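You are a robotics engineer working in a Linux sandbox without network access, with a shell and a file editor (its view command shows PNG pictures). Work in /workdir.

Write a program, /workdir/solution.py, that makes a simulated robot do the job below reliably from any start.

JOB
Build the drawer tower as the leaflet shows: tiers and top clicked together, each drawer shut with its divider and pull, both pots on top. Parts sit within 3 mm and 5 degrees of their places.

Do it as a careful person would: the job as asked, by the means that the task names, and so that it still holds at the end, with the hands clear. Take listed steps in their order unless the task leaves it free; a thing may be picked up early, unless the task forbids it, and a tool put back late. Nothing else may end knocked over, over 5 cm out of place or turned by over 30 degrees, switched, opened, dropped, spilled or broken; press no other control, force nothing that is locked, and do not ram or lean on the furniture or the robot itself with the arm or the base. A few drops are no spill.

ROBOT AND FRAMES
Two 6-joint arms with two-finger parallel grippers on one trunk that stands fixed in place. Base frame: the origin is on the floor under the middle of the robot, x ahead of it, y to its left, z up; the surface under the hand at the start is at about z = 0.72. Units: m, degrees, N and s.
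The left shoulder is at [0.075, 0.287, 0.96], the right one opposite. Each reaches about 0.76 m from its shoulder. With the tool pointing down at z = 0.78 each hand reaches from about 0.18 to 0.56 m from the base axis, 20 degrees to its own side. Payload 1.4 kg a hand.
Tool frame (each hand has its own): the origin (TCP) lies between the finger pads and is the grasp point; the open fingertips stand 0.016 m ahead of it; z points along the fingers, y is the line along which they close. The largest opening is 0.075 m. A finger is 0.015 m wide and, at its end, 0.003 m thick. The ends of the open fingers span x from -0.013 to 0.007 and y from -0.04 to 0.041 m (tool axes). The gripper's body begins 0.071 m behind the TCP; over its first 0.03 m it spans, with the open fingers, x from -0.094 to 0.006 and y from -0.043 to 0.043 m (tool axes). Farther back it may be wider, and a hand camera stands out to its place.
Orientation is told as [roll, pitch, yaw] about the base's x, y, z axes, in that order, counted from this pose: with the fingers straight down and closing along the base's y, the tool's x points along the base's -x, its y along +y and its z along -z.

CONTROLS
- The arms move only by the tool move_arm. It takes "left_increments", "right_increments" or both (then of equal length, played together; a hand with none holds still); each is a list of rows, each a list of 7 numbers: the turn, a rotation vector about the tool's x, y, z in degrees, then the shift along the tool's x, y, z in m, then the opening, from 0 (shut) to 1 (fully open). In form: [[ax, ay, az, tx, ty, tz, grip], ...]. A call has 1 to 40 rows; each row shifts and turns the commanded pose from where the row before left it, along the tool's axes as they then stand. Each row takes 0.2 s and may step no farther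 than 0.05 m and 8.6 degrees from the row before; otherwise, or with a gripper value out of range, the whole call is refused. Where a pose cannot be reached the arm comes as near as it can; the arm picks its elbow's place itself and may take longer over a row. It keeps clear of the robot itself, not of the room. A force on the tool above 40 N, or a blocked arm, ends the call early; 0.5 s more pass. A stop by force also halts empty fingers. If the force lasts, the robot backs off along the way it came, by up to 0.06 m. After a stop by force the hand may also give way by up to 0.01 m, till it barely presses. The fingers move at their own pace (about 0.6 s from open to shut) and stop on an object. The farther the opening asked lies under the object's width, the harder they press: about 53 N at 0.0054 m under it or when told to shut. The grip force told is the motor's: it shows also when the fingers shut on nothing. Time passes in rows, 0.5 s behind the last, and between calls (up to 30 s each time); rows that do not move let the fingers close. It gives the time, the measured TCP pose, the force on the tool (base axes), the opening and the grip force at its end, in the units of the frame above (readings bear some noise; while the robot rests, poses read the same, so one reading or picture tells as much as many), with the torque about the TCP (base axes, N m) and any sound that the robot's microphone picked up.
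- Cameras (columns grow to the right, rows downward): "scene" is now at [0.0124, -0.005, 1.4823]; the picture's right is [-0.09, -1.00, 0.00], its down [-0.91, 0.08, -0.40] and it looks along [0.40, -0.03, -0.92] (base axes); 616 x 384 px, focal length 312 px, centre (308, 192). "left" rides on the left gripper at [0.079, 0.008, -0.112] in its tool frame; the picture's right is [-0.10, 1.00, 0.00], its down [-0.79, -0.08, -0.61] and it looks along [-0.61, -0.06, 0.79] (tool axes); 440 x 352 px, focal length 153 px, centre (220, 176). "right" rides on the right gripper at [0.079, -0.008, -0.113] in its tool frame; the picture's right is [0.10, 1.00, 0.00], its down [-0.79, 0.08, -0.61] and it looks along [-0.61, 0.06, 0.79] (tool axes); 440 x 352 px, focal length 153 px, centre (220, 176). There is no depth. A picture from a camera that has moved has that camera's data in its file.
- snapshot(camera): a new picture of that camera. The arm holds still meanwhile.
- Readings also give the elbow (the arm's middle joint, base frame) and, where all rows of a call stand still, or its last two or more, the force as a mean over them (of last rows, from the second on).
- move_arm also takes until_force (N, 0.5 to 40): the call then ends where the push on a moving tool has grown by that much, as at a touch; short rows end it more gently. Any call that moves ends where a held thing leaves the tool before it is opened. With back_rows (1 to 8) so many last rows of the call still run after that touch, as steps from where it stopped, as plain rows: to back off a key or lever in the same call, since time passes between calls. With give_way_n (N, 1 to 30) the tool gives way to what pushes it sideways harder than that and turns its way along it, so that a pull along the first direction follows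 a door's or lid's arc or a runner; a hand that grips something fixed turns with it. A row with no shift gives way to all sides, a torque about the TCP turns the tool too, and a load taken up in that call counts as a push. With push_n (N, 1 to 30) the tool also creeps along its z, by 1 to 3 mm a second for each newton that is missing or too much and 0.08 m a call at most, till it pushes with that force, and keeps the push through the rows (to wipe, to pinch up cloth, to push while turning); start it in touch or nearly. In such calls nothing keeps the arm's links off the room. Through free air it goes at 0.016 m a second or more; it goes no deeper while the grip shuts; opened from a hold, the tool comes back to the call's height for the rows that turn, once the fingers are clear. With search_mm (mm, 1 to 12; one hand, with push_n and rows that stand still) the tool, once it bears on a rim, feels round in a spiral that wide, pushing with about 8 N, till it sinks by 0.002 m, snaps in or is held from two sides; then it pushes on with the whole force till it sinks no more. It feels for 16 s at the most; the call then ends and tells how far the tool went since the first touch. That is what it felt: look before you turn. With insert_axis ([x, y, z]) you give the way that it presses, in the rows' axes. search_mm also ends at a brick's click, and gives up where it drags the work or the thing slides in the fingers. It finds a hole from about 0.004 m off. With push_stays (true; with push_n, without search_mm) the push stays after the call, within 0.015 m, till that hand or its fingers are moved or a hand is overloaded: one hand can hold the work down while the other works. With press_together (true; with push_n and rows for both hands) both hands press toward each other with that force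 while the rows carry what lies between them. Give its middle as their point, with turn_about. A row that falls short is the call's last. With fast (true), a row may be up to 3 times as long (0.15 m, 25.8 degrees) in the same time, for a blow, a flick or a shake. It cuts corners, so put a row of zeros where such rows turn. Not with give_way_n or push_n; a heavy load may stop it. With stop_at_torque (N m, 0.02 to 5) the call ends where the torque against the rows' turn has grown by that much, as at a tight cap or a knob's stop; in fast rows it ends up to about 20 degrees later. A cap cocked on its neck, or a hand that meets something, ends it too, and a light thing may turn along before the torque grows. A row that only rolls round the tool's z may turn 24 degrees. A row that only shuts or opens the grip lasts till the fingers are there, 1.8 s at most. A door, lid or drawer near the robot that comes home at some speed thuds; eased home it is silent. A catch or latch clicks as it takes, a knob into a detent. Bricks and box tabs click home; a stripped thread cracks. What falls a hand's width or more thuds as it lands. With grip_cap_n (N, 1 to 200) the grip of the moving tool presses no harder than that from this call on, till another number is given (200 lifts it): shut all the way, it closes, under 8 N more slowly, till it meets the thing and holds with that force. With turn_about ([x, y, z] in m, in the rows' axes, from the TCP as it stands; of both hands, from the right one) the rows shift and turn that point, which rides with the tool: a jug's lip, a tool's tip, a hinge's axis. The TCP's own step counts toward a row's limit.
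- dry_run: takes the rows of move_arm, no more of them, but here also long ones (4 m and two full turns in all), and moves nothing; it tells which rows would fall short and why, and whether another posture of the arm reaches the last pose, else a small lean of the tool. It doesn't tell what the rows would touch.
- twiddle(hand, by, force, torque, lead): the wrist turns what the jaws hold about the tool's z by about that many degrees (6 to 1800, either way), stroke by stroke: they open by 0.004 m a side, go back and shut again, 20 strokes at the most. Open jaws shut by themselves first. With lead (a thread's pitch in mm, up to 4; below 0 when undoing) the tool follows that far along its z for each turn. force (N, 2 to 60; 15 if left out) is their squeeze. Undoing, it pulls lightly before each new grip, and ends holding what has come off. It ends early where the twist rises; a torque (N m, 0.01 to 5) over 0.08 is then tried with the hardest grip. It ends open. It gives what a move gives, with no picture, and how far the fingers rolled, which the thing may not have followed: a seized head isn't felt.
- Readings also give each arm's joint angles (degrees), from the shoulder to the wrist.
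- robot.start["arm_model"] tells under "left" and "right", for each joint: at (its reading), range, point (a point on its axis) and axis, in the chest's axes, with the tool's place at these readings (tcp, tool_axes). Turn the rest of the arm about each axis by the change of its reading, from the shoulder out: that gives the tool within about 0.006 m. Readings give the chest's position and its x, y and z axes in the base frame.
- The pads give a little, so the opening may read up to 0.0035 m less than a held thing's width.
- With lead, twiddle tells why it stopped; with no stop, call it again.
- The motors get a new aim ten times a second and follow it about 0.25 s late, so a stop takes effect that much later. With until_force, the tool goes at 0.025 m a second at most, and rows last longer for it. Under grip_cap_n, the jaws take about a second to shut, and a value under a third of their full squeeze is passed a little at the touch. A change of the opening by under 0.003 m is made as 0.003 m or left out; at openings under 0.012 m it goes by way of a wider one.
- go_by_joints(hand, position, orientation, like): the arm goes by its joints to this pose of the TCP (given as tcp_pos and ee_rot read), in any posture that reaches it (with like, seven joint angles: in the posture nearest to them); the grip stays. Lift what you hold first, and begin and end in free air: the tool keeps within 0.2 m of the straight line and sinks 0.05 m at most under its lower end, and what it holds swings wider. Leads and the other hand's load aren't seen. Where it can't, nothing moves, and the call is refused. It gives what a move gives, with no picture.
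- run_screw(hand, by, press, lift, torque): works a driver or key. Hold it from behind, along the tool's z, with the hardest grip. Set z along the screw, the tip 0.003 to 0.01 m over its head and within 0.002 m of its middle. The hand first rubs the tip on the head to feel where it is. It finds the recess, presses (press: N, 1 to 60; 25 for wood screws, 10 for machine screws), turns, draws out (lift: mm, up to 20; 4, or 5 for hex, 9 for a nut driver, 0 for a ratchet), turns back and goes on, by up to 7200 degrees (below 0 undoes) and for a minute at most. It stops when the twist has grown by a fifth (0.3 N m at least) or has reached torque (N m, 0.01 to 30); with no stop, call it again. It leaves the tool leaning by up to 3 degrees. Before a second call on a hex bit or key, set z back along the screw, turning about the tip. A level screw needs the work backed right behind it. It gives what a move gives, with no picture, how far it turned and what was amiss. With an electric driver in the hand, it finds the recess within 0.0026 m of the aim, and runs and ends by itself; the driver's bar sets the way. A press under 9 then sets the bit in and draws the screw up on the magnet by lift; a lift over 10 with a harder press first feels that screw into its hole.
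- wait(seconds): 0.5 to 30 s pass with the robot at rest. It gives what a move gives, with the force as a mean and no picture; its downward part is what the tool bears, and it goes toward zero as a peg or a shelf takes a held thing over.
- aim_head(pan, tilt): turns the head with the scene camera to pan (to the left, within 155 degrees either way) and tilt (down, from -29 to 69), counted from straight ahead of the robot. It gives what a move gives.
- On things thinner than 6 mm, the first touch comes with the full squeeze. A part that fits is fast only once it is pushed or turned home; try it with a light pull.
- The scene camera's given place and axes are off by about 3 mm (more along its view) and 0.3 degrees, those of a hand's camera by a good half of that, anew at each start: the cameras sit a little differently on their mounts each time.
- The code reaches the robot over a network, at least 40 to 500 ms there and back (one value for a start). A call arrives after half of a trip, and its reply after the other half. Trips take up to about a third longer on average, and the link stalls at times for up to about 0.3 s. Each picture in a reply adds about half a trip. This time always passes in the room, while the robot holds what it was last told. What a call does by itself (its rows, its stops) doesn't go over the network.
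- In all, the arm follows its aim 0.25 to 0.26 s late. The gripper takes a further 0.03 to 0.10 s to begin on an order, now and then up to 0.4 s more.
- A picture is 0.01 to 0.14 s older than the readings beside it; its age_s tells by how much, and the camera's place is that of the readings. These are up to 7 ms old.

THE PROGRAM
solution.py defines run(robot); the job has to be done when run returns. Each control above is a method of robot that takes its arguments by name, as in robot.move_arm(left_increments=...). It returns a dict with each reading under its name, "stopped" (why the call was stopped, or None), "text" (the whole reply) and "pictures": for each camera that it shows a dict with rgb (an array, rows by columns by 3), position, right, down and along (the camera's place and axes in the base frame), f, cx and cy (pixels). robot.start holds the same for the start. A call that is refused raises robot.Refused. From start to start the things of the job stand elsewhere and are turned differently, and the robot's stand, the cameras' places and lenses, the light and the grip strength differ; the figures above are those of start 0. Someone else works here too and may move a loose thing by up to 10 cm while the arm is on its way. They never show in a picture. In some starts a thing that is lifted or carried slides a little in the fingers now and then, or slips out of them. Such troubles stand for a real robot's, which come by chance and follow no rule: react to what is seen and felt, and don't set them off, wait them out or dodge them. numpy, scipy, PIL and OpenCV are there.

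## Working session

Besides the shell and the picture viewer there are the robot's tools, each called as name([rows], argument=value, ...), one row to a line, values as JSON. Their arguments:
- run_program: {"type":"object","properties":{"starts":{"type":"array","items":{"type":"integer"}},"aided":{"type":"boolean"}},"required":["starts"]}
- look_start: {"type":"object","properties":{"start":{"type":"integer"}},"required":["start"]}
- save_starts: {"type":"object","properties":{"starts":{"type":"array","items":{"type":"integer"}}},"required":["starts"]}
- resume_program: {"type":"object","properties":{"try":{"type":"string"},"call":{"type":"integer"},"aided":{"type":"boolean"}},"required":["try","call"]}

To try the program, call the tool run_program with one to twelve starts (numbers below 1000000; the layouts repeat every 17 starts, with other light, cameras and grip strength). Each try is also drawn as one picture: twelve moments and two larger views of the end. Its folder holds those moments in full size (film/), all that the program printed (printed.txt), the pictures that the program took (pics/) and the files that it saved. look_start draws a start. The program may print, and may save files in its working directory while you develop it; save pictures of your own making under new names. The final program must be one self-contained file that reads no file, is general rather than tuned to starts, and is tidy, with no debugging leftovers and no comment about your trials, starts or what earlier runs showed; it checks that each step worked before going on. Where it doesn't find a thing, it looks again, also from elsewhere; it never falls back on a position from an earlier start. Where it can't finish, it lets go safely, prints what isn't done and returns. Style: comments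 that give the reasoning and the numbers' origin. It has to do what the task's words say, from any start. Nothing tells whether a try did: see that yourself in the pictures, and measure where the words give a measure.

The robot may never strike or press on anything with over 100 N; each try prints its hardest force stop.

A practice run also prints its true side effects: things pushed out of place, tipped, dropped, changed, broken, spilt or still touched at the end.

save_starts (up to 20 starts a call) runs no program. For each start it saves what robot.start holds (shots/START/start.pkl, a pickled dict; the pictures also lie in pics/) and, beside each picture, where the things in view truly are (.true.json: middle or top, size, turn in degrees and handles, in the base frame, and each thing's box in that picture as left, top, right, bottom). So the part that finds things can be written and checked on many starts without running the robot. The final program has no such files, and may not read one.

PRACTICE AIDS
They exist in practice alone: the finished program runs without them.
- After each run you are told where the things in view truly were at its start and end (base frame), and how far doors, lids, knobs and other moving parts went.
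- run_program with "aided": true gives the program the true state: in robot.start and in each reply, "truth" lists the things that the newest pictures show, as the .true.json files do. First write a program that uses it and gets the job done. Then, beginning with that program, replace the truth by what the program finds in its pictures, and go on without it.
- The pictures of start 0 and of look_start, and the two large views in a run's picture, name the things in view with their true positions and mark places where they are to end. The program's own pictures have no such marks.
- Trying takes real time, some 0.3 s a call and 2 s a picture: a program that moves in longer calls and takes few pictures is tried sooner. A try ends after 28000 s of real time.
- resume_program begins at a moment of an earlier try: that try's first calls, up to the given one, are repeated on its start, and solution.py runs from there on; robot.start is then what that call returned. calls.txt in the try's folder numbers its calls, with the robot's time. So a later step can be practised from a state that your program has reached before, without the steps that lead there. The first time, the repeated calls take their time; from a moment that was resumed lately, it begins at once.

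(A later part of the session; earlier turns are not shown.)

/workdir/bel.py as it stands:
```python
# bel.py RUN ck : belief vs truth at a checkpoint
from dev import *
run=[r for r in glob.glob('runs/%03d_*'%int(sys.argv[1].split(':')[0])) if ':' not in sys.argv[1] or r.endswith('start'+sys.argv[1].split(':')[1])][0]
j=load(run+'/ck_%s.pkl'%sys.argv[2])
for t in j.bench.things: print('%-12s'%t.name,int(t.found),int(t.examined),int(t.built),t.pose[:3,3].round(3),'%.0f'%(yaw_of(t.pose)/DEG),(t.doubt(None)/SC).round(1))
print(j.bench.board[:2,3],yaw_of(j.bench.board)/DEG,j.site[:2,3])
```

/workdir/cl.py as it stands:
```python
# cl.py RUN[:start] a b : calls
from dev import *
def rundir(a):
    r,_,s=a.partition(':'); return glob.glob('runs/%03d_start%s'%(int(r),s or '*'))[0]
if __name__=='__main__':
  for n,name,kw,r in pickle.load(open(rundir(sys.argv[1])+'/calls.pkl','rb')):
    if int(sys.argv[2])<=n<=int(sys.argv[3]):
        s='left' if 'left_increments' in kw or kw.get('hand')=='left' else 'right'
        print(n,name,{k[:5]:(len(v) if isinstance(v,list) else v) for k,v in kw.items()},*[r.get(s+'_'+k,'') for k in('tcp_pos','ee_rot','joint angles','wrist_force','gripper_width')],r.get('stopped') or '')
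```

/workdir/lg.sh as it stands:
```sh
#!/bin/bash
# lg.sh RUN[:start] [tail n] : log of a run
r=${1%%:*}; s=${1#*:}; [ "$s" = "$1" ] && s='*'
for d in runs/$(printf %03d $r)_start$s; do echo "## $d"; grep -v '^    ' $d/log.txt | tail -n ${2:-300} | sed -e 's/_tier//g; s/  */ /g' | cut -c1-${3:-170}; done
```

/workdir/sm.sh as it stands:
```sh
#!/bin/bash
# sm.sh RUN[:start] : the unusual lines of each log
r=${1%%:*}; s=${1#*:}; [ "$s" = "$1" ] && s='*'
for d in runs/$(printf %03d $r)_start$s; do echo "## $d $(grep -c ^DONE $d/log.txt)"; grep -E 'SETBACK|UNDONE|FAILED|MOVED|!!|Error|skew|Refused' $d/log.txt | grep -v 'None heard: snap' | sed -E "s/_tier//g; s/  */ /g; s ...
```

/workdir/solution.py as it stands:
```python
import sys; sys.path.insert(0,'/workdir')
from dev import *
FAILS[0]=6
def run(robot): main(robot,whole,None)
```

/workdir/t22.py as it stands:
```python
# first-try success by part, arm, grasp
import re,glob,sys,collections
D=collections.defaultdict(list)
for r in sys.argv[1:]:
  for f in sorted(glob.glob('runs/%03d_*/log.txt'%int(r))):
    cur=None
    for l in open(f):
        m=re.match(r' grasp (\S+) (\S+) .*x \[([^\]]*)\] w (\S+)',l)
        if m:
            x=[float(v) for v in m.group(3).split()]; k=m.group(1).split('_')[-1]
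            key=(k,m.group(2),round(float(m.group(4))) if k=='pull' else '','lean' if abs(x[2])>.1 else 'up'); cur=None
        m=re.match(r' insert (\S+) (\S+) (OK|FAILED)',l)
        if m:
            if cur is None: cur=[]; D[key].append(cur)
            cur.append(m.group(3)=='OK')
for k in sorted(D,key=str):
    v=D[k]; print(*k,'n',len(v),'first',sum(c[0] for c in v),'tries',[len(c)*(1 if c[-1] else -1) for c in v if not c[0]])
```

```bash
cd /workdir; ./sm.sh 41 150; python3 t22.py 41
```

```text
## runs/041_start235 1
## runs/041_start236 1
 grasp divider right skew [14. 0.] [ 8. 0. 33.] x [-1. 0. 0.] w 1.9 n=291
## runs/041_start237 0
!! [64 t=145 move_arm] stopped in row 2 (right hand): the held thing left the tool; the commanded pose is now the measured one stopped in row 2 (right
SETBACK n=64 the top tray has slipped out [set_base, clear_away, put_down, slide, check_grip]
SETBACK n=69 there is no way to grasp the pull [set_base, clear_away, fetch]
SETBACK n=70 there is no way to grasp the pull [set_base, clear_away, fetch]
 ...
UNDONE
## runs/041_start239 1
 grasp pull right skew [ 0. -14.] [ 0. 15. 21.] x [ 0. -0.9 0.5] w 30.0 n=112
 insert pull 1 FAILED [ 1.5 0.2 18.2 0. -0.1 -0.6] true [ 2.8 -0.2 19.2 -1. ] tilt 0
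 insert pull 1 FAILED [-1.2 -1.5 18.1 -0.2 0.2 -0.1] true [-0. -1.6 19.2 0. ] tilt 0
 insert pull 2 FAILED [-0.7 -3.5 18.8 -0.6 0.5 -0.4] true [ 0.7 -3.7 19.2 0. ] tilt 1
 insert pull 2 FAILED [ 2.3 -0.3 18.6 -0. -0. -0.1] true [ 3.5 -0.9 19.2 0. ] tilt 1
 insert clip_pot 1 FAILED [ 1.3 0.7 3.9 -0. -0.3 0.1] true [0.5 0.4 4.5 0. ] tilt 0
## runs/041_start242 1
 MOVED [pen_cup]
 insert drawer 1 FAILED [ 0.3 -3.3 37.4 -0.6 -0.5 0.8] true [-0.6 -3.5 36.8 1. ] tilt 0
## runs/041_start243 1
## runs/041_start244 1
 grasp clip_pot left skew [ 0. 14.] [-4. 0. 33.] x [1. 0. 0.3] w 39.5 n=309
## runs/041_start247 1
## runs/041_start248 1
 MOVED [teal]
## runs/041_start249 1
## runs/041_start250 1
## runs/041_start251 1
 insert pink 1 FAILED [ 2.7 0.3 7.3 0.1 -0.6 0.1] true [1.4 0. 8. 0. ] tilt 1
 insert pink -1 FAILED [ 2. -0.2 6.2 -0.5 -0.5 0.1] true [ 2.1 -0.7 7. 0. ] tilt 1
 insert pull 1 FAILED [-3.8 2.1 18.9 0.8 0.9 -0.3] true [-3.9 1.3 18.2 -1. ] tilt 2
cup right  lean n 10 first 10 tries []
cup right  up n 1 first 1 tries []
divider right  lean n 1 first 1 tries []
divider right  up n 32 first 32 tries []
drawer left  lean n 7 first 7 tries []
drawer left  up n 14 first 13 tries [2]
drawer right  lean n 1 first 1 tries []
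drawer right  up n 11 first 11 tries []
pot left  lean n 8 first 7 tries [2]
pot left  up n 1 first 1 tries []
pot right  lean n 2 first 2 tries []
pull right 23 lean n 2 first 1 tries [2]
pull right 24 lean n 22 first 21 tries [5]
pull right 24 up n 9 first 9 tries []
tier left  lean n 5 first 5 tries []
tier left  up n 17 first 16 tries [3]
tray right  up n 11 first 11 tries []
```

```bash
cd /workdir && ./lg.sh 41:237 400 140 | sed -n '9,46p' | grep -v checkpoint; python3 cl.py 41:237 58 66 | cut -c1-220; python3 bel.py 41:237 b70
```

```text
 survey n=18 1 wanted; not met: ['pull']
 look 20 0.1s drawer:168/0.90/0.94 purple:142/0.99/0.98
 survey n=20 1 wanted; not met: []
 look 23 0.2s drawer:152/0.99/0.97 top_tray:29/1.00/1.00 purple:142/0.93/0.97
 look 25 0.0s top_tray:95/0.99/0.98
 look 27 0.2s drawer:75/0.99/0.99 purple:46/1.00/1.00 teal:110/0.99/0.96
 look 29 0.3s purple:39/0.97/0.98 drawer:98/0.99/1.00 teal:121/0.94/0.97 top_tray:81/0.88/0.96
 grasp drawer right [-19. -58. 40.] x [1. 0. 0.] w 2.0 n=35
 put_down drawer [ 0.29 -0.307]
 look 37 0.0s drawer:131/0.99/0.99
 look 42 0.1s drawer:144/1.00/0.98
 look 44 0.1s drawer:104/0.99/0.98 top_tray:44/0.95/0.99 purple:121/0.98/0.98 teal:87/1.00/1.00
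 grasp pen_cup right [ 0. 0. 52.] x [-1. 0. 0.] w 41.8 n=48
 put_down pen_cup [ 0.415 -0.307]
 look 50 0.1s top_tray:138/0.97/0.97 pen_cup:54/1.00/1.00
 look 55 0.1s top_tray:153/0.99/0.98 pen_cup:71/0.99/0.99
 look 57 0.0s drawer:109/0.97/0.92
 grasp top_tray right [-24. -60. 27.] x [-1. 0. 0.] w 2.0 n=61
 put_down top_tray [ 0.489 -0.081]
 look 63 0.0s top_tray:112/0.98/0.96
!! [64 t=145 move_arm] stopped in row 2 (right hand): the held thing left the tool; the commanded pose is now the measured one stopped in ro
SETBACK n=64 the top tray has slipped out ['advance', 'set_base', 'clear_away', 'put_down', 'slide', 'check_grip']
Setback: the top tray has slipped out
 survey n=69 1 wanted; not met: []
SETBACK n=69 there is no way to grasp the pull ['advance', 'set_base', 'clear_away', 'fetch']
Setback: there is no way to grasp the pull
SETBACK n=70 there is no way to grasp the pull ['advance', 'set_base', 'clear_away', 'fetch']
Setback: there is no way to grasp the pull
SETBACK n=71 there is no way to grasp the pull ['advance', 'set_base', 'clear_away', 'fetch']
Setback: there is no way to grasp the pull
SETBACK n=72 there is no way to grasp the pull ['advance', 'set_base', 'clear_away', 'fetch']
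Setback: there is no way to grasp the pull
58 move_arm {'right': 4} [0.4268, -0.0231, 0.7539] [-1.7, 1.3, -76.3] [31.2, 52.9, 0.0, 80.8, 47.5, 88.2, 107.4] [2.3, -0.3, 2.3] 0.0175 
59 move_arm {'right': 1} [0.4276, -0.0253, 0.7535] [-1.8, 1.4, -76.3] [30.9, 53.0, 0.0, 80.9, 47.5, 88.2, 107.1] [-1.1, -0.5, 1.1] 0.0175 
60 move_arm {'right': 1, 'grip_': 200} [0.4274, -0.0252, 0.7528] [-1.8, 1.4, -76.3] [30.9, 53.0, 0.0, 80.9, 47.4, 88.1, 107.2] [-1.2, 0.8, 0.5] 0.002 
61 move_arm {'right': 3} [0.4268, -0.0257, 0.7808] [-2.3, 1.4, -76.3] [30.8, 50.2, 0.0, 79.2, 52.4, 88.0, 107.0] [3.7, 3.3, -2.9] 0.002 
62 move_arm {'right': 18} [0.4617, -0.1353, 0.7777] [0.2, 1.8, -1.9] [19.8, 57.9, 0.0, 65.3, 58.4, 89.2, 21.7] [0.9, -0.3, 1.7] 0.002 
63 snapshot {'camer': 'right'}      
64 move_arm {'right': 2} [0.4611, -0.1355, 0.7624] [0.6, 1.7, -2.1] [19.7, 58.9, 0.0, 67.1, 55.4, 88.8, 21.8] [0.2, -1.3, 2.6] 0.0 stopped in row 2 (right hand): the held thing left the tool; the commanded pose is now th
65 move_arm {'right': 6} [0.461, -0.1379, 0.8217] [0.5, 1.7, -2.1] [19.4, 53.7, 0.0, 62.7, 64.9, 88.9, 21.6] [-0.7, -0.3, -1.9] 0.0 
66 go_by_joints {'hand': 'right', 'posit': 3, 'orien': 3, 'like': 7} [0.4614, -0.1383, 0.8212] [0.5, 1.7, -2.2] [19.4, 53.8, 0.0, 62.8, 64.8, 88.9, 21.6] [-7.1, -2.3, 0.4] 0.0 
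purple tier  1 0 0 [0.43  0.094 0.726] -89 [1.1 1.1 0.1 0.  0.  0.2]
pink tier    1 0 0 [0.466 0.437 0.726] -34 [1.7 1.3 0.1 0.  0.  0.3]
teal tier    1 0 0 [0.443 0.25  0.726] -85 [1.3 1.1 0.1 0.  0.  0.2]
top tray     1 0 0 [ 0.488 -0.081  0.726] 0 [1.1 1.1 0.1 0.  0.  0.3]
drawer       1 1 0 [ 0.289 -0.306  0.726] 90 [1.4 1.1 0.1 0.  0.  0.2]
drawer       1 0 0 [0.272 0.273 0.726] -93 [1.3 1.  0.1 0.  0.  0.2]
drawer       1 0 0 [0.235 0.37  0.726] 173 [1.5 1.2 0.1 0.  0.  0.4]
clip pot     1 0 0 [0.308 0.135 0.726] 48 [1.2 1.  0.1 0.  0.  1.1]
pen cup      1 1 0 [ 0.414 -0.307  0.726] 0 [1.4 1.2 0.1 0.  0.  1.6]
divider      1 0 0 [ 0.439 -0.208  0.726] 91 [1.2 1.2 0.1 0.  0.  0.7]
divider      1 0 0 [ 0.387 -0.208  0.726] 89 [1.2 1.1 0.1 0.  0.  0.7]
divider      1 0 0 [ 0.492 -0.207  0.726] 90 [1.3 1.2 0.1 0.  0.  0.7]
pull         1 1 0 [ 0.232 -0.199  0.726] 163 [1.2 1.1 0.1 0.  0.  0.8]
pull         1 1 0 [ 0.295 -0.195  0.726] 60 [1.2 1.1 0.1 0.  0.  0.6]
pull         1 1 0 [ 0.189 -0.078  0.726] 118 [1.1 1.1 0.1 0.  0.  0.8]
[0.363 0.093] 0.2652568817138672 [ 0.33 -0.03]
```

```bash
cd /workdir; ls; wc -l src/*.py; cat mk.sh; cat build.py; cat dev.py
```

```text
__pycache__
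a1.py
a2.py
bel.py
build.py
c1.pkl
c1.py
c2.py
cl.py
core.py
core_old.py
dev.py
dv.py
dv_old.py
ed.py
full.py
g1.pkl
g1.py
g2.py
g3.py
geo.py
kin.py
lay.py
lg.sh
lk.py
ls.sh
mk.sh
mt.py
pics
r1.py
r1_38_226.pkl
r1_38_228.pkl
r1_38_229.pkl
r1_38_230.pkl
r1_38_232.pkl
r1_38_233.pkl
r2.py
r3.py
r4.py
r5.py
r6.py
r7.py
r8.py
raw.py
rp.py
rt.py
runs
sc.py
shots
sm.sh
so.py
solution.py
src
src_040
start0
t1.py
t10.py
t11.py
t12.py
t13.py
t14.py
t15.py
t16.py
t17.py
t18.py
t19.py
t2.py
t20.py
t21.py
t22.py
t23.py
t24.py
t25.py
t26.py
t3.py
t4.py
t5.py
t6.py
t7.py
t8.py
t8_0.pkl
t8_1.pkl
t9.py
v
vw.py
x1.py
xl.py
   111 src/10_geometry.py
   135 src/20_shapes.py
   116 src/25_belief.py
   283 src/30_vision.py
   274 src/40_arm.py
   239 src/50_bench.py
   313 src/60_planner.py
   248 src/70_handling.py
   413 src/80_job.py
  2132 total
#!/bin/bash
# mk.sh [RUN:start ck [fails]] : dev solution.py, from the start or from a checkpoint (prints try and call)
cd /workdir; python3 build.py
if [ -n "$1" ]; then r=${1%%:*}; s=${1#*:}; d=runs/$(printf %03d $r)_start$s; ck="'/workdir/$d/ck_$2.pkl'"; grep "checkpoint $2 " $d/log.txt; else ck=None; fi
cat > solution.py <<F
import sys; sys.path.insert(0,'/workdir')
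from dev import *
FAILS[0]=${3:-4}
def run(robot): main(robot,whole,$ck)
F
import glob,sys
src=''.join(open(f).read() for f in sorted(glob.glob('/workdir/src/*.py'))).rstrip()+'\n'
open('/workdir/core.py','w').write(src)
if 'final' in sys.argv: open('/workdir/solution.py','w').write(src)
"""dev harness: logging robot, checkpoints, overlays"""
import os,sys,glob,traceback
from dv import *
import core
class Log:
    def __init__(s,robot,n=0): s.r=robot; s.n=n; s.start=robot.start; s.Refused=robot.Refused; s.truth=robot.start.get('truth'); s.calls=[]; s.clock=0; s.loud=False; s.npic=0; s.meta=[]
    def __getattr__(s,name):
        def call(**kw):
            r=getattr(s.r,name)(**kw); s.n+=1
            if name=='snapshot': s.truth=r.get('truth'); s.npic+=1
            if 'clock' in r: s.clock=r['clock']
            s.last=r; s.calls.append((s.n,name,kw,{k:v for k,v in r.items() if k!='pictures'}))
            extra=[l for l in r.get('text','').split('\n') if l and not l.startswith(('left_','right_','clock','chest','head','left joints','right joints'))] if name not in('snapshot','dry_run') else []
            if extra or r.get('stopped'): print('!! [%d t=%.0f %s]'%(s.n,s.clock,name),r.get('stopped'),'|'.join(extra)[:400])
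            return r
        return call
NAMES={id(v):k for k,v in vars(core).items() if isinstance(v,(Solid,Joint))}
def save(job,name):
    class P(pickle.Pickler):
        def persistent_id(s,o): return 'robot' if isinstance(o,Log) else 'Setback' if o is job.mishaps else NAMES.get(id(o))
    n=job.bench.robot.n; P(open('ck_%s.pkl'%name,'wb')).dump((n,job)); print('== checkpoint',name,'call',n,'t=%.0f'%job.bench.robot.clock,'real %.0f'%(time.time()-T0))
def load(path,robot=None):
    log=Log(robot) if robot else None
    class U(pickle.Unpickler):
        def persistent_load(s,k): return log if k=='robot' else getattr(core,k)
    n,job=U(open(path,'rb')).load()
    if log: log.n=n
    job.planner=Planner(job.bench); job.bench.fixed=[(PLATE,np.eye(4),None)]+job.bench.fixed[1:]
    for a in job.bench.arms: a.hand.__dict__.setdefault('barred',[]); a.__dict__.setdefault('snaps',0); a.__dict__.setdefault('shunned',[]); a.__dict__.setdefault('bound_for',a.hand.angles)
    for t in job.bench.things: t.__dict__.setdefault('tries',0); t.__dict__.setdefault('lead',0)
    job.mishaps=(Setback,robot.Refused) if robot else (Setback,)
    return job
VERB=[True]; FAILS=[4]; T0=time.time()
def nm(x): return x.name.replace(' ','_')
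_observe=Bench.observe
def observe(s,view,wanted=(),besides=()):
    t=time.time(); loc={w:w.local for w in wanted}; sets=_observe(s,view,wanted,besides); r=s.robot
    jump=[(nm(w),(motion_to(w.local,loc[w])/SC).round(1)) for w in wanted if np.abs(motion_to(w.local,loc[w])/SC).max()>2.5]
    if VERB[0]:
        print('  look %d %.1fs'%(r.n,time.time()-t),' '.join('%s:%d/%.2f/%.2f'%(nm(x),e.border.sum(),e.support(),e.hits().mean()) for x,e in sets.items()),*['LOST:'+nm(w) for w in wanted if w not in sets],*['JUMP %s %s'%j for j in jump])
    os.makedirs('ov',exist_ok=True); cv2.imwrite('ov/%04d.jpg'%r.n,overlay(view,list(sets.values())+edges_of(s,view,[w for w in wanted if w not in sets]),2,crop=False,flip=view.frame is not s.head),[1,90])
    os.makedirs('raw',exist_ok=True); cv2.imwrite('raw/%04d.png'%r.n,view.rgb[:,:,::-1].astype(np.uint8))
    r.meta.append(dict(n=r.n,f=view.f,centre=view.centre,cam=view.frame.pose,light=s.light[view.frame],truth=r.truth,seen=[s.things.index(t) for t in sets],
        things=[(t.pose,t.found,isinstance(t.carrier,Hand)) for t in s.things],hands=[(a.hand.pose,a.reading('gripper_width')) for a in s.arms]))
    return sets
Bench.observe=observe
def rep(arm,tool,tag=''):
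    print('  ',tag,'n=%d'%arm.robot.n,'off',(motion_to(arm.hand.pose,tool)/SC).round(1),'F',arm.reading('wrist_force'),'w',arm.reading('gripper_width'))
def truerel(j,thing,carrier,seat):
    tr=j.bench.robot.truth
    if not tr: return ''
    def T(th):
        m=carry(th.pose,th.shape.middle); c=[t for t in tr if KIND.get(t['name']) is th.shape and np.linalg.norm(m-t['centre'])<.025]
        if not c: return None,0
        t=min(c,key=lambda t:np.linalg.norm(m-t['centre'])); return upright(*(np.array(t['centre'])-Z*th.shape.middle[2]),t['yaw']*DEG),t['tilt']
    (A,ta),(B,tb)=T(carrier),T(thing)
    if A is None or B is None: return 'true ?'
    m=motion_to(inverse(A@seat)@B,np.eye(4))/SC; p=thing.shape.period/DEG
    return 'true %s tilt %d'%(np.r_[m[:3],(m[5]+p/2)%p-p/2].round(1),tb)
def hook(cls,name,after=None,before=None):
    f=getattr(cls,name)
    def g(*a,**k):
        pre=before(*a,**k) if before else None
        r=f(*a,**k)
        if after: after(r,*a,**k)
        return r
    setattr(cls,name,g)
hook(Job,'insert',lambda r,j,arm,c,joint,side,sweep:print(' insert',nm(arm.held),side*sweep,'OK' if r else 'FAILED',(j.offset(arm.held,c,joint.seat)/SC).round(1),truerel(j,arm.held,c,joint.seat)))
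hook(Job,'build_in',lambda r,j,t,c,joint:print(' built',nm(t),(j.offset(t,c,joint.seat)/SC).round(1),truerel(j,t,c,joint.seat)),lambda j,t,c,joint:print('STEP',nm(t),t.pose[:2,3],'n=%d'%j.bench.robot.n))
hook(Job,'grasp',lambda r,j,arm,t,g,skew:print(' grasp',nm(t),arm.side,'skew %s'%(skew/DEG)*bool(skew.any()),(g.pose[:3,3]/MM).round(),'x',g.pose[:3,0].round(1),'w %.1f'%(arm.reading('gripper_width')/MM),'n=%d'%j.bench.robot.n))
hook(Job,'put_down',None,lambda j,arm,goal:print(' put_down',nm(arm.held),goal[:2,3]))
hook(Bench,'survey',lambda r,b,v,things,*a:print(' survey n=%d'%b.robot.n,len(things),'wanted; not met:',[nm(t) for t in things if t not in r]))
hook(Bench,'moved_things',lambda r,b,v:r and print(' MOVED',[nm(t) for t in r]))
def main(robot,f,ck=None):
    job=load(ck,robot) if ck else None
    log=job.bench.robot if ck else Log(robot)
    pickle.dump(robot.start,open('start.pkl','wb')); out=sys.stdout; sys.stdout=open('log.txt','w',buffering=1)
    try: f(job or Job(log))
    except Exception: traceback.print_exc(file=sys.stdout); traceback.print_exc(file=out,limit=-1)
    sys.stdout=out
    pickle.dump(log.calls,open('calls.pkl','wb')); pickle.dump(log.meta,open('meta.pkl','wb'))
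hook(Job,'shut',lambda r,j,p:print(' shut ok',drawers(j)),lambda j,p:print(' shut',p.pose[2,3].round(3)))
hook(Job,'click',lambda r,j,t:print(' clicked',nm(t)))
def drawers(j): return [('%.1f'%(j.offset(d,d.carrier,DRAWER_JOINT.seat)[1]/MM),truerel(j,d,d.carrier,DRAWER_JOINT.seat)) for d in sorted(j.bench.drawers,key=lambda d:d.pose[2,3]) if d.built]
def _route(r,p,arm,goal):
    if r is None: p.bench.last_goal=(arm.side,goal)
hook(Planner,'route',_route)
def guarded(name):
    f=getattr(Job,name)
    def g(j):
        n=sum(t.built for t in j.bench.things); fresh=j.site is None
        try: r=f(j)
        except j.mishaps as e:
            print('SETBACK n=%d'%j.bench.robot.n,e,[f.name for f in traceback.extract_tb(e.__traceback__) if f.name!='g']); j.bad=True; save(j,'b%d'%j.bench.robot.n); raise
        j.bad=False
        if fresh and name=='advance': save(j,'stock')
        if sum(t.built for t in j.bench.things)>n: save(j,'s%d'%n)
        return r
    setattr(Job,name,g)
guarded('advance'); guarded('recover')
def whole(j):
    core.PATIENCE=FAILS[0]
    if getattr(j,'bad',False):
        try: j.recover()
        except j.mishaps: pass
    j.work(); j.leave(); print('UNDONE %s'%j.left_undone() if j.left_undone() else 'DONE')
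```

```bash
cd /workdir; cat src/80_job.py
```

```text
# ---------------------------------------------------------------------------------------------
# The job.
# ---------------------------------------------------------------------------------------------

class Joint:
    """How a part goes into its seat on another part.

    The fits have about half a millimetre of play, less than the arm's scatter. So the part goes in
    tilted, its lowest corner (the pivot) well inside the opening; it is dragged until that corner
    meets the wall, and set straight on the way down. The soft arm makes a drag of 4 mm about 1 N.
    A step is the pivot's x, y, z from its seated place (mm) and the pitch and roll (degrees).
    A part that is less than its catch (mm) over the seat can only go down into it."""

    def __init__(self, seat, pivot, entry, rest, play, catch=3.5, nod=0):
        self.seat, self.pivot, self.play, self.catch = pose(np.array(seat) * MM), np.array(pivot) * MM, play, catch * MM
        self.entry, self.rest, self.rise = entry, rest, (entry[0][2] + 10) * MM
        self.at_rest = self.seat @ turned_about(self.pivot * Y, nod * DEG * X)

    def poses(self, steps, side, sweep=1):
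        """A side of -1 mirrors the steps; with a wider sweep they begin farther inside the opening."""
        return [self.seat @ pose(np.array([side * (x * sweep if x < 0 else x), y, z]) * MM)
                @ turned_about(self.pivot * (side, 1, 1), np.radians([pitch, side * roll, 0]))
                for x, y, z, pitch, roll in steps]

    def stages(self, carrier, side):
        """What a grasp has to allow: the way down from above, and the lowest pose with the full tilt."""
        return [*rising(self.rise), carrier.pose @ self.poses(self.entry, side)[1] @ inverse(carrier.pose @ self.seat)]


# The walls' top is 37 mm over the seat. Going in with its back first, the drawer turns the tier
# into line like the blades of scissors. The last step shuts it.
DRAWER_JOINT = Joint((0, -1.5, 6.7), (42.4, 59.4, 0),
                     [(-3, -5, 46, -4, 7), (-3, -5, 33, -4, 7), (3.5, -5, 33, -4, 7), (4, -5, 29, -4, 2), (2.5, -4.5, 23, -2, 0)],
                     [(1, -4, 12, 0, 0), (0, -3, 1, 0, 0), (0, 4, 0, 0, 0)], spread((0.3, 1.5, 0.1), (0.1, 0.1, 0.3)), catch=20)
# The inner flange rides on the wall's top, 19.5 mm over the seat, till the outer one, hanging lower,
# is stopped by the wall; then one groove drops over the wall, and is dragged to the notch's side.
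PULL_JOINT = Joint((0, -64.9, 15.5), (13, 7, 0),
                   [(-1.5, -3.2, 24, 12, 13), (-1.5, -3.2, 17, 12, 13), (-1, 3.5, 17, 12, 13), (5, 1.5, 16.5, 7, 12),
                    (4, 0.7, 13, 2, 3), (2, 0, 10, 0, 0)],
                   [(0, 2, 3, 0, 0), (0, 2.5, -1.5, 0, 0)], spread((0.3, 0.4, 0.2), (1.5, 0.5, 1)), catch=14.5, nod=3)
# The rails are flared at the top, 31 mm over the seat; only the length is tight.
DIVIDER_JOINT = Joint((0, 12, 4), (39, 0, 0),
                      [(-2.8, 0, 37, 0, 7), (-2.8, 0, 26.5, 0, 7), (4.5, 0, 26.5, 0, 7), (3.5, 0.5, 22, 0, 2), (1.5, 1.5, 17, 0, 0)],
                      [(0, 2.5, 3, 0, 0), (0, 2.5, -1.5, 0, 0)], spread((0.3, 0.4, 0.2), (1.5, 0.2, 0.5)), catch=19)
# The pegs, 6 mm high, find their holes from 1.5 mm off; a spiral under a growing load does the rest.
TIER_JOINT = Joint((0, 0, 44), (0, 0, 0),
                   [(0, 0, 10, 0, 0), (0, 0, 3.5, 0, 0)]
                   + [(r * np.cos(r * 5), r * np.sin(r * 5), 4.5 - r, 0, 0) for r in np.arange(1.5, 4.2, 0.2)] + [(0, 0, -1.5, 0, 0)],
                   [], spread((0.2, 0.2, 0.7), 0.2))
POT_JOINT = Joint((20, -28, 9), (20, 20, 0),
                  [(-2.5, -2.5, 12, -9, 9), (-2.5, -2.5, 1.5, -9, 9), (3.5, 3.5, 1.5, -9, 9), (3.5, 3.5, 0, -2, 2), (0, 0, -2, 0, 0)],
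                  [], spread((0.4, 0.4, 0.3), (0.1, 0.1, 1)))
CUP_JOINT = Joint((-20, 28, 9), (22, 0, 0),
                  [(-3, 0, 12, 0, 9), (-3, 0, 1.5, 0, 9), (4, 0, 1.5, 0, 9), (4, 0, 0, 0, 2), (0, 0, -2, 0, 0)],
                  [], spread((0.4, 0.4, 0.3), 0.1))

SITE = Solid([box(-52 - 12, 52 + 12, -62 - 30, 62 + 8, 0, 155)])  # the tower, with room for fingers
ELBOW_ROOM = Solid([np.vstack([circle(130, 0, 12), circle(130, 50, 12)])])  # all that a leaning gripper sweeps
CLICK_FORCES = (4, 14, 20, 25, 31)  # N; push fits take up to 24 N, and the joints' friction eats some
DRAWER_SLIDE = spread((0, 2, 0), 0)
SHUTTING_OVERSHOOTS = (4 * MM, 6 * MM, 9 * MM)  # the arm gives that much under 1 to 2 N, too little to shift the tower
SWEEPS = (1, 1, 2, 2, 1)
PATIENCE = 8  # setbacks in a row


def alike(thing, T):
    """The poses that a part's symmetry makes the same as T."""
    return [T @ upright(0, 0, 0, angle) for angle in np.arange(0, 2 * np.pi - 0.01, max(thing.shape.period, np.pi / 4))]


class Job(Handling):
    def __init__(self, robot):
        super().__init__(robot)
        self.site, self.mishaps = None, (Setback, robot.Refused)

    def choose_site(self):
        """Where both hands reach with the fingers straight down and little is in the way. The front
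        faces the right arm, which has the pulls and dividers on its side."""
        options = []
        for x, y in itertools.product(np.arange(0.30, 0.56, 0.01), np.arange(-0.1, 0.05, 0.01)):
            T = upright(x, y, BOARD_TOP, -45 * DEG)
            overhang = max(0, self.bench.off_board(carry(T, TIER.outline)).max())
            options.append((np.hypot(x - 0.34, y + 0.02) + 0.025 * len(self.blockers(T)) + 10 * overhang, T))
        self.site = min(options, key=lambda option: option[0])[1]

    def blockers(self, site):
        return [thing for thing in self.bench.loose() if thing is not self.bench.tiers[0]
                and SITE.distance(carry(inverse(site) @ thing.pose, thing.shape.outline)).min() < 0]

    def cut_off(self):
        """The parts that no hand could take beside the finished tower."""
        fixed, ways = self.bench.fixed, self.planner.ways_to_take
        return [thing for thing in self.bench.loose() if thing is not self.bench.tiers[0]
                and distances(thing.pose, self.site) < 0.3 and not ways(thing, [*fixed, (SITE, self.site, None)])[0]]

    def fetch(self, thing, goals, waiting=()):
        """Ends with the part in a hand, in a grasp that suits one of the goals; on the way it may be
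        put down and taken anew. Without goals, any place will do that leaves room for the waiting parts."""
        for arm in self.bench.arms:
            if arm.held not in (None, thing):
                self.clear_away(arm.held)
        reserved = [(ELBOW_ROOM, other.pose, None) for other in waiting]
        for _ in range(7):
            move = self.take(thing, lambda: self.planner.plan(thing, goals, (SITE, self.site, None), reserved))
            if move is None:
                neighbour = self.planner.in_the_way(thing, waiting) or next(iter(self.blockers(self.site)), None)
                if len(waiting) > 1 or neighbour in (None, thing, *waiting):
                    break
                self.clear_away(neighbour, [*waiting, thing])
            elif not goals or any(move.goal is goal for goal, _ in goals):
                return move
            else:
                self.put_down(move.arm, move.goal)
        raise Setback(f'there is no way to grasp the {thing.name}')

    def clear_away(self, thing, waiting=()):
        move = self.fetch(thing, [], waiting)
        self.put_down(move.arm, move.goal)

    def set_base(self, base):
        for pull in self.bench.pulls:
            if pull.found and not pull.examined:
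                self.inspect(pull)
        for in_the_way in (lambda: self.blockers(self.site), self.cut_off):
            for thing in in_the_way():
                self.clear_away(thing)
        move = self.fetch(base, [(self.site, PLAIN_LIFT)])
        self.put_down(move.arm, move.goal)
        base.built = True

    def offset(self, thing, carrier, seat):
        """Where a part is, counted from a seat and in its axes."""
        return motion_to(inverse(carrier.pose @ seat) @ thing.pose, np.eye(4))

    def watch_tower(self, arm):
        tower = self.bench.tower()
        return any(thing in tower for thing in self.watch(arm, tower))

    def shake(self, touched, share):
        """Touching the tower may shift it, or a drawer in it."""
        self.bench.tiers[0].loosen(share * standing(2, 1.5))
        if touched.shape is DRAWER:
            touched.loosen(share * DRAWER_SLIDE)

    def height_over(self, thing, T):
        """How far the highest corner of a part's underside is over that underside at pose T."""
        return carry(inverse(T) @ thing.pose, thing.shape.outline * (1, 1, 0))[:, 2].max()

    def insert(self, arm, carrier, joint, side, sweep):
        """One try at bringing the held part home. Tells whether its seat has caught it."""
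        thing = arm.held

        def tools(steps):
            return [carrier.pose @ T @ inverse(thing.local) for T in joint.poses(steps, side, sweep)]

        self.slide(arm, tools(joint.entry)[0])
        self.watch_tower(arm)
        self.settle(arm, tools(joint.entry)[0], 1.5 * MM)
        self.slide(arm, *tools(joint.entry)[1:], pace=0.004, free=False)
        if joint.rest and self.height_over(thing, carrier.pose @ joint.poses(joint.entry, side)[-1]) < 4.5 * MM:
            self.slide(arm, *tools(joint.rest), pace=0.006, free=False)
        self.shake(carrier, 1)
        self.watch_tower(arm)
        # Each wrong place at that depth is 5 mm off or more. Between the side walls there is none.
        beside = np.abs(self.offset(thing, carrier, joint.seat)) - joint.play
        return self.height_over(thing, carrier.pose @ joint.seat) < joint.catch and beside[bool(joint.rest):2].max() < 3.5 * MM

    def build_in(self, thing, carrier, joint):
        seat = carrier.pose @ joint.seat
        move = self.fetch(thing, [(T, joint.stages(carrier, side)) for T in alike(thing, seat) for side in (1, -1)])
        arm = move.arm
        thing.turn_nearest_to(thing.pose @ inverse(move.goal) @ seat)
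        # A big part hides the tower when it is right over it, so the first look is from one side.
        tool = lifted(seat, joint.rise + 0.01) @ inverse(thing.local)
        aside = [pose(share * (seat - tool)[:3, 3] * (1, 1, 0)) @ tool for share in (1.2, 0.6, 0)]
        self.travel_to(arm, aside[int(np.argmax(np.isfinite(posture_cost(arm, np.array(aside)))))])
        if not self.watch_tower(arm):
            raise Setback('the tower is not in its place')
        grasp, snaps = self.planner.grasps_of(thing)[:1], arm.snaps
        sides = [side for side in (1, -1) if (arm, 0) in self.planner.holds(thing, seat, grasp, joint.stages(carrier, side))]
        for side, sweep in zip(itertools.cycle(sides or (1, -1)), SWEEPS):
            over = lifted(carrier.pose @ joint.seat, joint.rise) @ inverse(thing.local)
            self.slide(arm, lifted(arm.hand.pose, max(0, (over - arm.hand.pose)[2, 3])), over)
            if self.insert(arm, carrier, joint, side, sweep):
                return self.let_go(arm, carrier, joint, arm.snaps > snaps)
        if thing.shape is not DIVIDER:  # it may lie otherwise in the fingers than it seems to, so take it anew
            self.back_off(arm)
            self.clear_away(thing)
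        raise Setback(f'the {thing.name} would not go in')

    def let_go(self, arm, carrier, joint, snapped):
        """A part that the fingers held askew sticks on the way down. Let go, it rights itself and drops;
        a light push with the shut fingers makes sure of that."""
        thing = arm.held
        clear, stuck = above(thing, arm.hand.pose, 0.025), self.height_over(thing, carrier.pose @ joint.seat) > 3.5 * MM
        self.release(arm)
        thing.put(carrier.pose @ joint.at_rest, joint.play, carrier)
        thing.home = joint is TIER_JOINT and snapped
        self.slide(arm, clear)
        if stuck:
            arm.grip(0.0)
            self.slide(arm, above(thing, clear, -0.004), pace=0.008, free=False)
            self.slide(arm, above(thing, clear, 0.025))
            arm.grip(arm.grasp.opening)
        self.shake(carrier, 0.5)
        if not self.seen_seated(arm, thing):
            raise Setback(f'the {thing.name} is not in its seat')
        thing.built = True

    def seen_seated(self, arm, thing):
        things = [*self.bench.tower(), thing]
        return thing in self.look(arm, things) or any(
            thing in self.look(arm, things) for arm in self.views_of(carry(thing.pose, thing.shape.middle), 2))

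    def click(self, thing):
        """Presses with shut fingers on a tier's floor, amid its four pegs, ever harder till it snaps."""
        floor = (1 - thing.shape.hit(Z, -Z[None])[0][0]) / MM
        pokes = [grasp for along, y in itertools.product((X, Y, unit(X + Y), unit(X - Y)), (4, 2))
                 for grasp in pinches(thing.shape, (0, y, floor), along, 0, -4, gaps=(0,), cost=(4 - y) / 4)]
        ways = self.planner.holds(thing, thing.pose, pokes, rising(0.05))
        if not ways:
            raise Setback(f'no hand can press on the {thing.name}')
        arm, index = min(ways, key=lambda way: ways[way] + (way[0] in self.parked))
        self.travel_to(arm, above(thing, thing.pose @ pokes[index].pose, 0.02), 0.0)
        if thing not in self.look(arm, self.bench.tower()):
            raise Setback('the tower is not in its place')
        tool, snaps = lifted(thing.pose @ pokes[index].pose, -4 * MM), arm.snaps
        self.slide(arm, lifted(tool, 0.008))
        self.settle(arm, lifted(tool, 0.008), 1.5 * MM)
        angles = arm.hand.solve([tool], arm.hand.angles)[0][0]
        for force in CLICK_FORCES:
            if arm.snaps == snaps:
                self.press(arm, angles, force)
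        self.shake(thing, 1)
        thing.home, thing.tries = arm.snaps > snaps, thing.tries + 1
        self.back_off(arm)
        if not thing.home:
            raise Setback(f'the {thing.name} did not click')

    def stands_out(self, drawer):
        return -self.offset(drawer, drawer.carrier, DRAWER_JOINT.seat)[1]

    def pushes(self, pull, way):
        """The cheapest arm and tool pose, told in the tier's frame, with the shut fingertips on the
        knob of a shut drawer, that is also free so far before it."""
        tier = pull.carrier.carrier.pose
        knob = tier @ DRAWER_JOINT.seat @ PULL_JOINT.seat @ pose((0, PULL.low[1], 0.009))
        skin, tips = gripper_skin(0), np.array([(x, y, TIP) for x in (-8.5 * MM, 7 * MM) for y in (-3 * MM, 3 * MM)])
        before, ends, nearness = pose(-way * knob[:3, 1]), [], []
        for side, lean, roll in itertools.product(np.radians([0, 35, -35, 60, -60]), np.radians([25, 40, 55]), np.arange(12) * 30 * DEG):
            R = turn(side * Z) @ turn(lean * X) @ turn(roll * Z) @ FINGERS_DOWN
            tool = knob @ pose(-max(tips @ R.T, key=lambda tip: tip[1]), R)
            if clearance(carry(before @ tool, skin), self.bench.obstacles()) > 5 * MM \
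                    and clearance(carry(tool, skin), self.bench.obstacles([pull, pull.carrier])) > 5 * MM:
                ends.append(tool)
                nearness.append(2 - clearance(carry(tool, BODY_SKIN), self.bench.obstacles(), 0.04) / 0.02)
        stages = np.array(ends), before @ ends, before @ ends @ pose(-0.04 * Z)
        options = [(cost + nearness[i] + (arm in self.parked), i, arm) for arm in self.bench.arms if ends
                   for i, cost in enumerate(np.max([posture_cost(arm, tools) for tools in stages], 0))]
        cost, i, arm = min(options, key=lambda option: option[0], default=(np.inf, 0, None))
        if not np.isfinite(cost):
            raise Setback('no hand can reach a pull')
        return arm, inverse(tier) @ ends[i]

    def shut(self, pull):
        """Looks at a drawer from in front, and pushes it home by its knob till it is seen to be shut."""
        bench, drawer = self.bench, pull.carrier
        way = max(self.stands_out(drawer), 0) + 0.012
        arm, touch = self.pushes(pull, way)

        def tool(beyond):
            return drawer.carrier.pose @ pose(beyond * Y) @ touch

        self.travel_to(arm, tool(-way) @ pose(-0.04 * Z), 0.0)
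        for beyond in (*SHUTTING_OVERSHOOTS, None):
            for other in bench.drawers:
                other.loosen(DRAWER_SLIDE)
            seen = self.look(arm, [*bench.tower(), *bench.drawers, *bench.pulls])
            if not any(thing in seen for thing in bench.tower()):
                raise Setback('the tower is not in its place')
            measured = (pull in seen or drawer in seen) and np.linalg.norm(drawer.doubt(drawer.carrier)[:3]) < 0.8 * MM
            drawer.home = measured and self.stands_out(drawer) < 0.8 * MM
            if drawer.home:
                return
            if beyond is None:
                drawer.tries += 1
                raise Setback('a drawer would not shut')
            self.slide(arm, tool(-way))
            self.settle(arm, tool(-way), 1.5 * MM)
            self.slide(arm, tool(beyond), pace=0.003, free=False)
            self.slide(arm, tool(-way), tool(-way) @ pose(-0.04 * Z))
            self.shake(drawer, 1)

    def next_step(self):
        """The first step of the leaflet that is not done yet, as (parts that would do, carrier, joint)."""
        bench = self.bench

        def built_on(carrier, things):
            return next((thing for thing in things if thing.built and thing.carrier is carrier), None)

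        steps = []
        for tier, upper in zip(bench.tiers, [*bench.tiers[1:], bench.tray]):
            drawer = built_on(tier, bench.drawers)
            steps += [(bench.drawers, tier, DRAWER_JOINT), (bench.pulls, drawer, PULL_JOINT),
                      (bench.dividers, drawer, DIVIDER_JOINT), ([upper], tier, TIER_JOINT)]
        steps += [([bench.pot], bench.tray, POT_JOINT), ([bench.cup], bench.tray, CUP_JOINT)]
        return next((step for step in steps if not built_on(step[1], step[0])), None)

    def nearest(self, things):
        """A part that is in a hand, else the one next to the tower."""
        spare = [thing for thing in things if thing.found and not thing.built]
        if not spare:
            raise Setback(f'no {things[0].name} is to be found')
        return min(spare, key=lambda thing: distances(thing.pose, self.site) - isinstance(thing.carrier, Hand))

    def find_tower(self):
        """Makes sure of the tower's place; it may have been pushed or moved by up to 10 cm."""
        bench, tower = self.bench, self.bench.tower()
        close_views = map(bench.close_view, self.views_of(tower[0].pose[:3, 3], 2, 0.32))
        for view in itertools.chain([bench.overview()], close_views):
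            before = bench.belief.snapshot()
            for doubt in (standing(2, 2), standing(35, 12)):
                bench.tiers[0].loosen(doubt)
                if tower[0] in bench.align(view, tower):
                    self.site = bench.tiers[0].pose
                    return
                bench.belief.restore(before)

    def review(self, thing, joint):
        """A part was let go in its seat but not seen there. If it turns out to sit amiss, it is taken anew."""
        thing.loosen(spread(3, 4))
        views = self.views_of(carry(thing.pose, thing.shape.middle), 3)
        if not sum(thing in self.look(arm, [*self.bench.tower(), thing]) for arm in views):
            thing.forget()
        else:
            thing.built = (np.abs(self.offset(thing, thing.carrier, joint.seat)) < spread(2, 5) + 2 * joint.play).all()

    def recover(self):
        """After a setback: hands clear, and a fresh look at the tower."""
        for arm in self.bench.arms:
            if arm not in self.parked:
                self.back_off(arm)
        self.park_both()
        if self.bench.tower():
            self.find_tower()
        things, carrier, joint = self.next_step() or ([], None, None)
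        for thing in things:
            if thing.carrier is carrier and not thing.built:
                self.review(thing, joint)

    def advance(self):
        """Does the next thing that is to be done. Tells whether there was one."""
        bench, step = self.bench, self.next_step()
        unclicked = [thing for thing in (*bench.tiers[1:], bench.tray) if thing.built and not thing.home and thing.tries < 2]
        unshut = [pull for pull in bench.pulls if pull.built and not pull.carrier.home and pull.carrier.tries < 3]
        if self.site is None:
            self.take_stock()
            self.choose_site()
        elif unclicked:
            self.click(unclicked[0])
        elif step:
            self.check_stock()
            if bench.tiers[0].built:
                self.build_in(self.nearest(step[0]), *step[1:])
            else:
                self.set_base(self.nearest(bench.tiers[:1]))
        elif unshut:
            self.shut(max(unshut, key=lambda pull: pull.pose[2, 3]))
        else:
            return False
        return True

    def work(self):
        """Goes on, step by step, till all is done or one step has failed too often."""
        setbacks = 0
        while setbacks < PATIENCE:
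            try:
                if setbacks:
                    self.recover()
                if not self.advance():
                    return
                setbacks = 0
            except self.mishaps as setback:
                print('Setback:', setback)
                setbacks += 1
            for arm in self.bench.arms:
                arm.shunned = arm.shunned + [arm.bound_for] * (arm not in self.parked) if setbacks else []

    def leave(self):
        """Puts down what is still held, and takes the hands away from the work."""
        for arm in self.bench.arms:
            with contextlib.suppress(*self.mishaps):
                if arm not in self.parked:
                    self.back_off(arm)
            for _ in range(3):
                with contextlib.suppress(*self.mishaps):
                    if arm.held:
                        self.clear_away(arm.held)
                    self.park(arm)

    def left_undone(self):
        bench = self.bench
        return ([f'the {thing.name} is not built in' for thing in bench.things if not thing.built]
                + [f'the {thing.name} was not heard to click' for thing in (*bench.tiers[1:], bench.tray) if thing.built and not thing.home]
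                + ['a drawer was not seen shut' for drawer in bench.drawers if drawer.built and not drawer.home])


def run(robot):
    job = Job(robot)
    job.work()
    job.leave()
    undone = job.left_undone()
    print('Not done: ' + '; '.join(undone) + '.' if undone else 'The drawer tower is built.')
```

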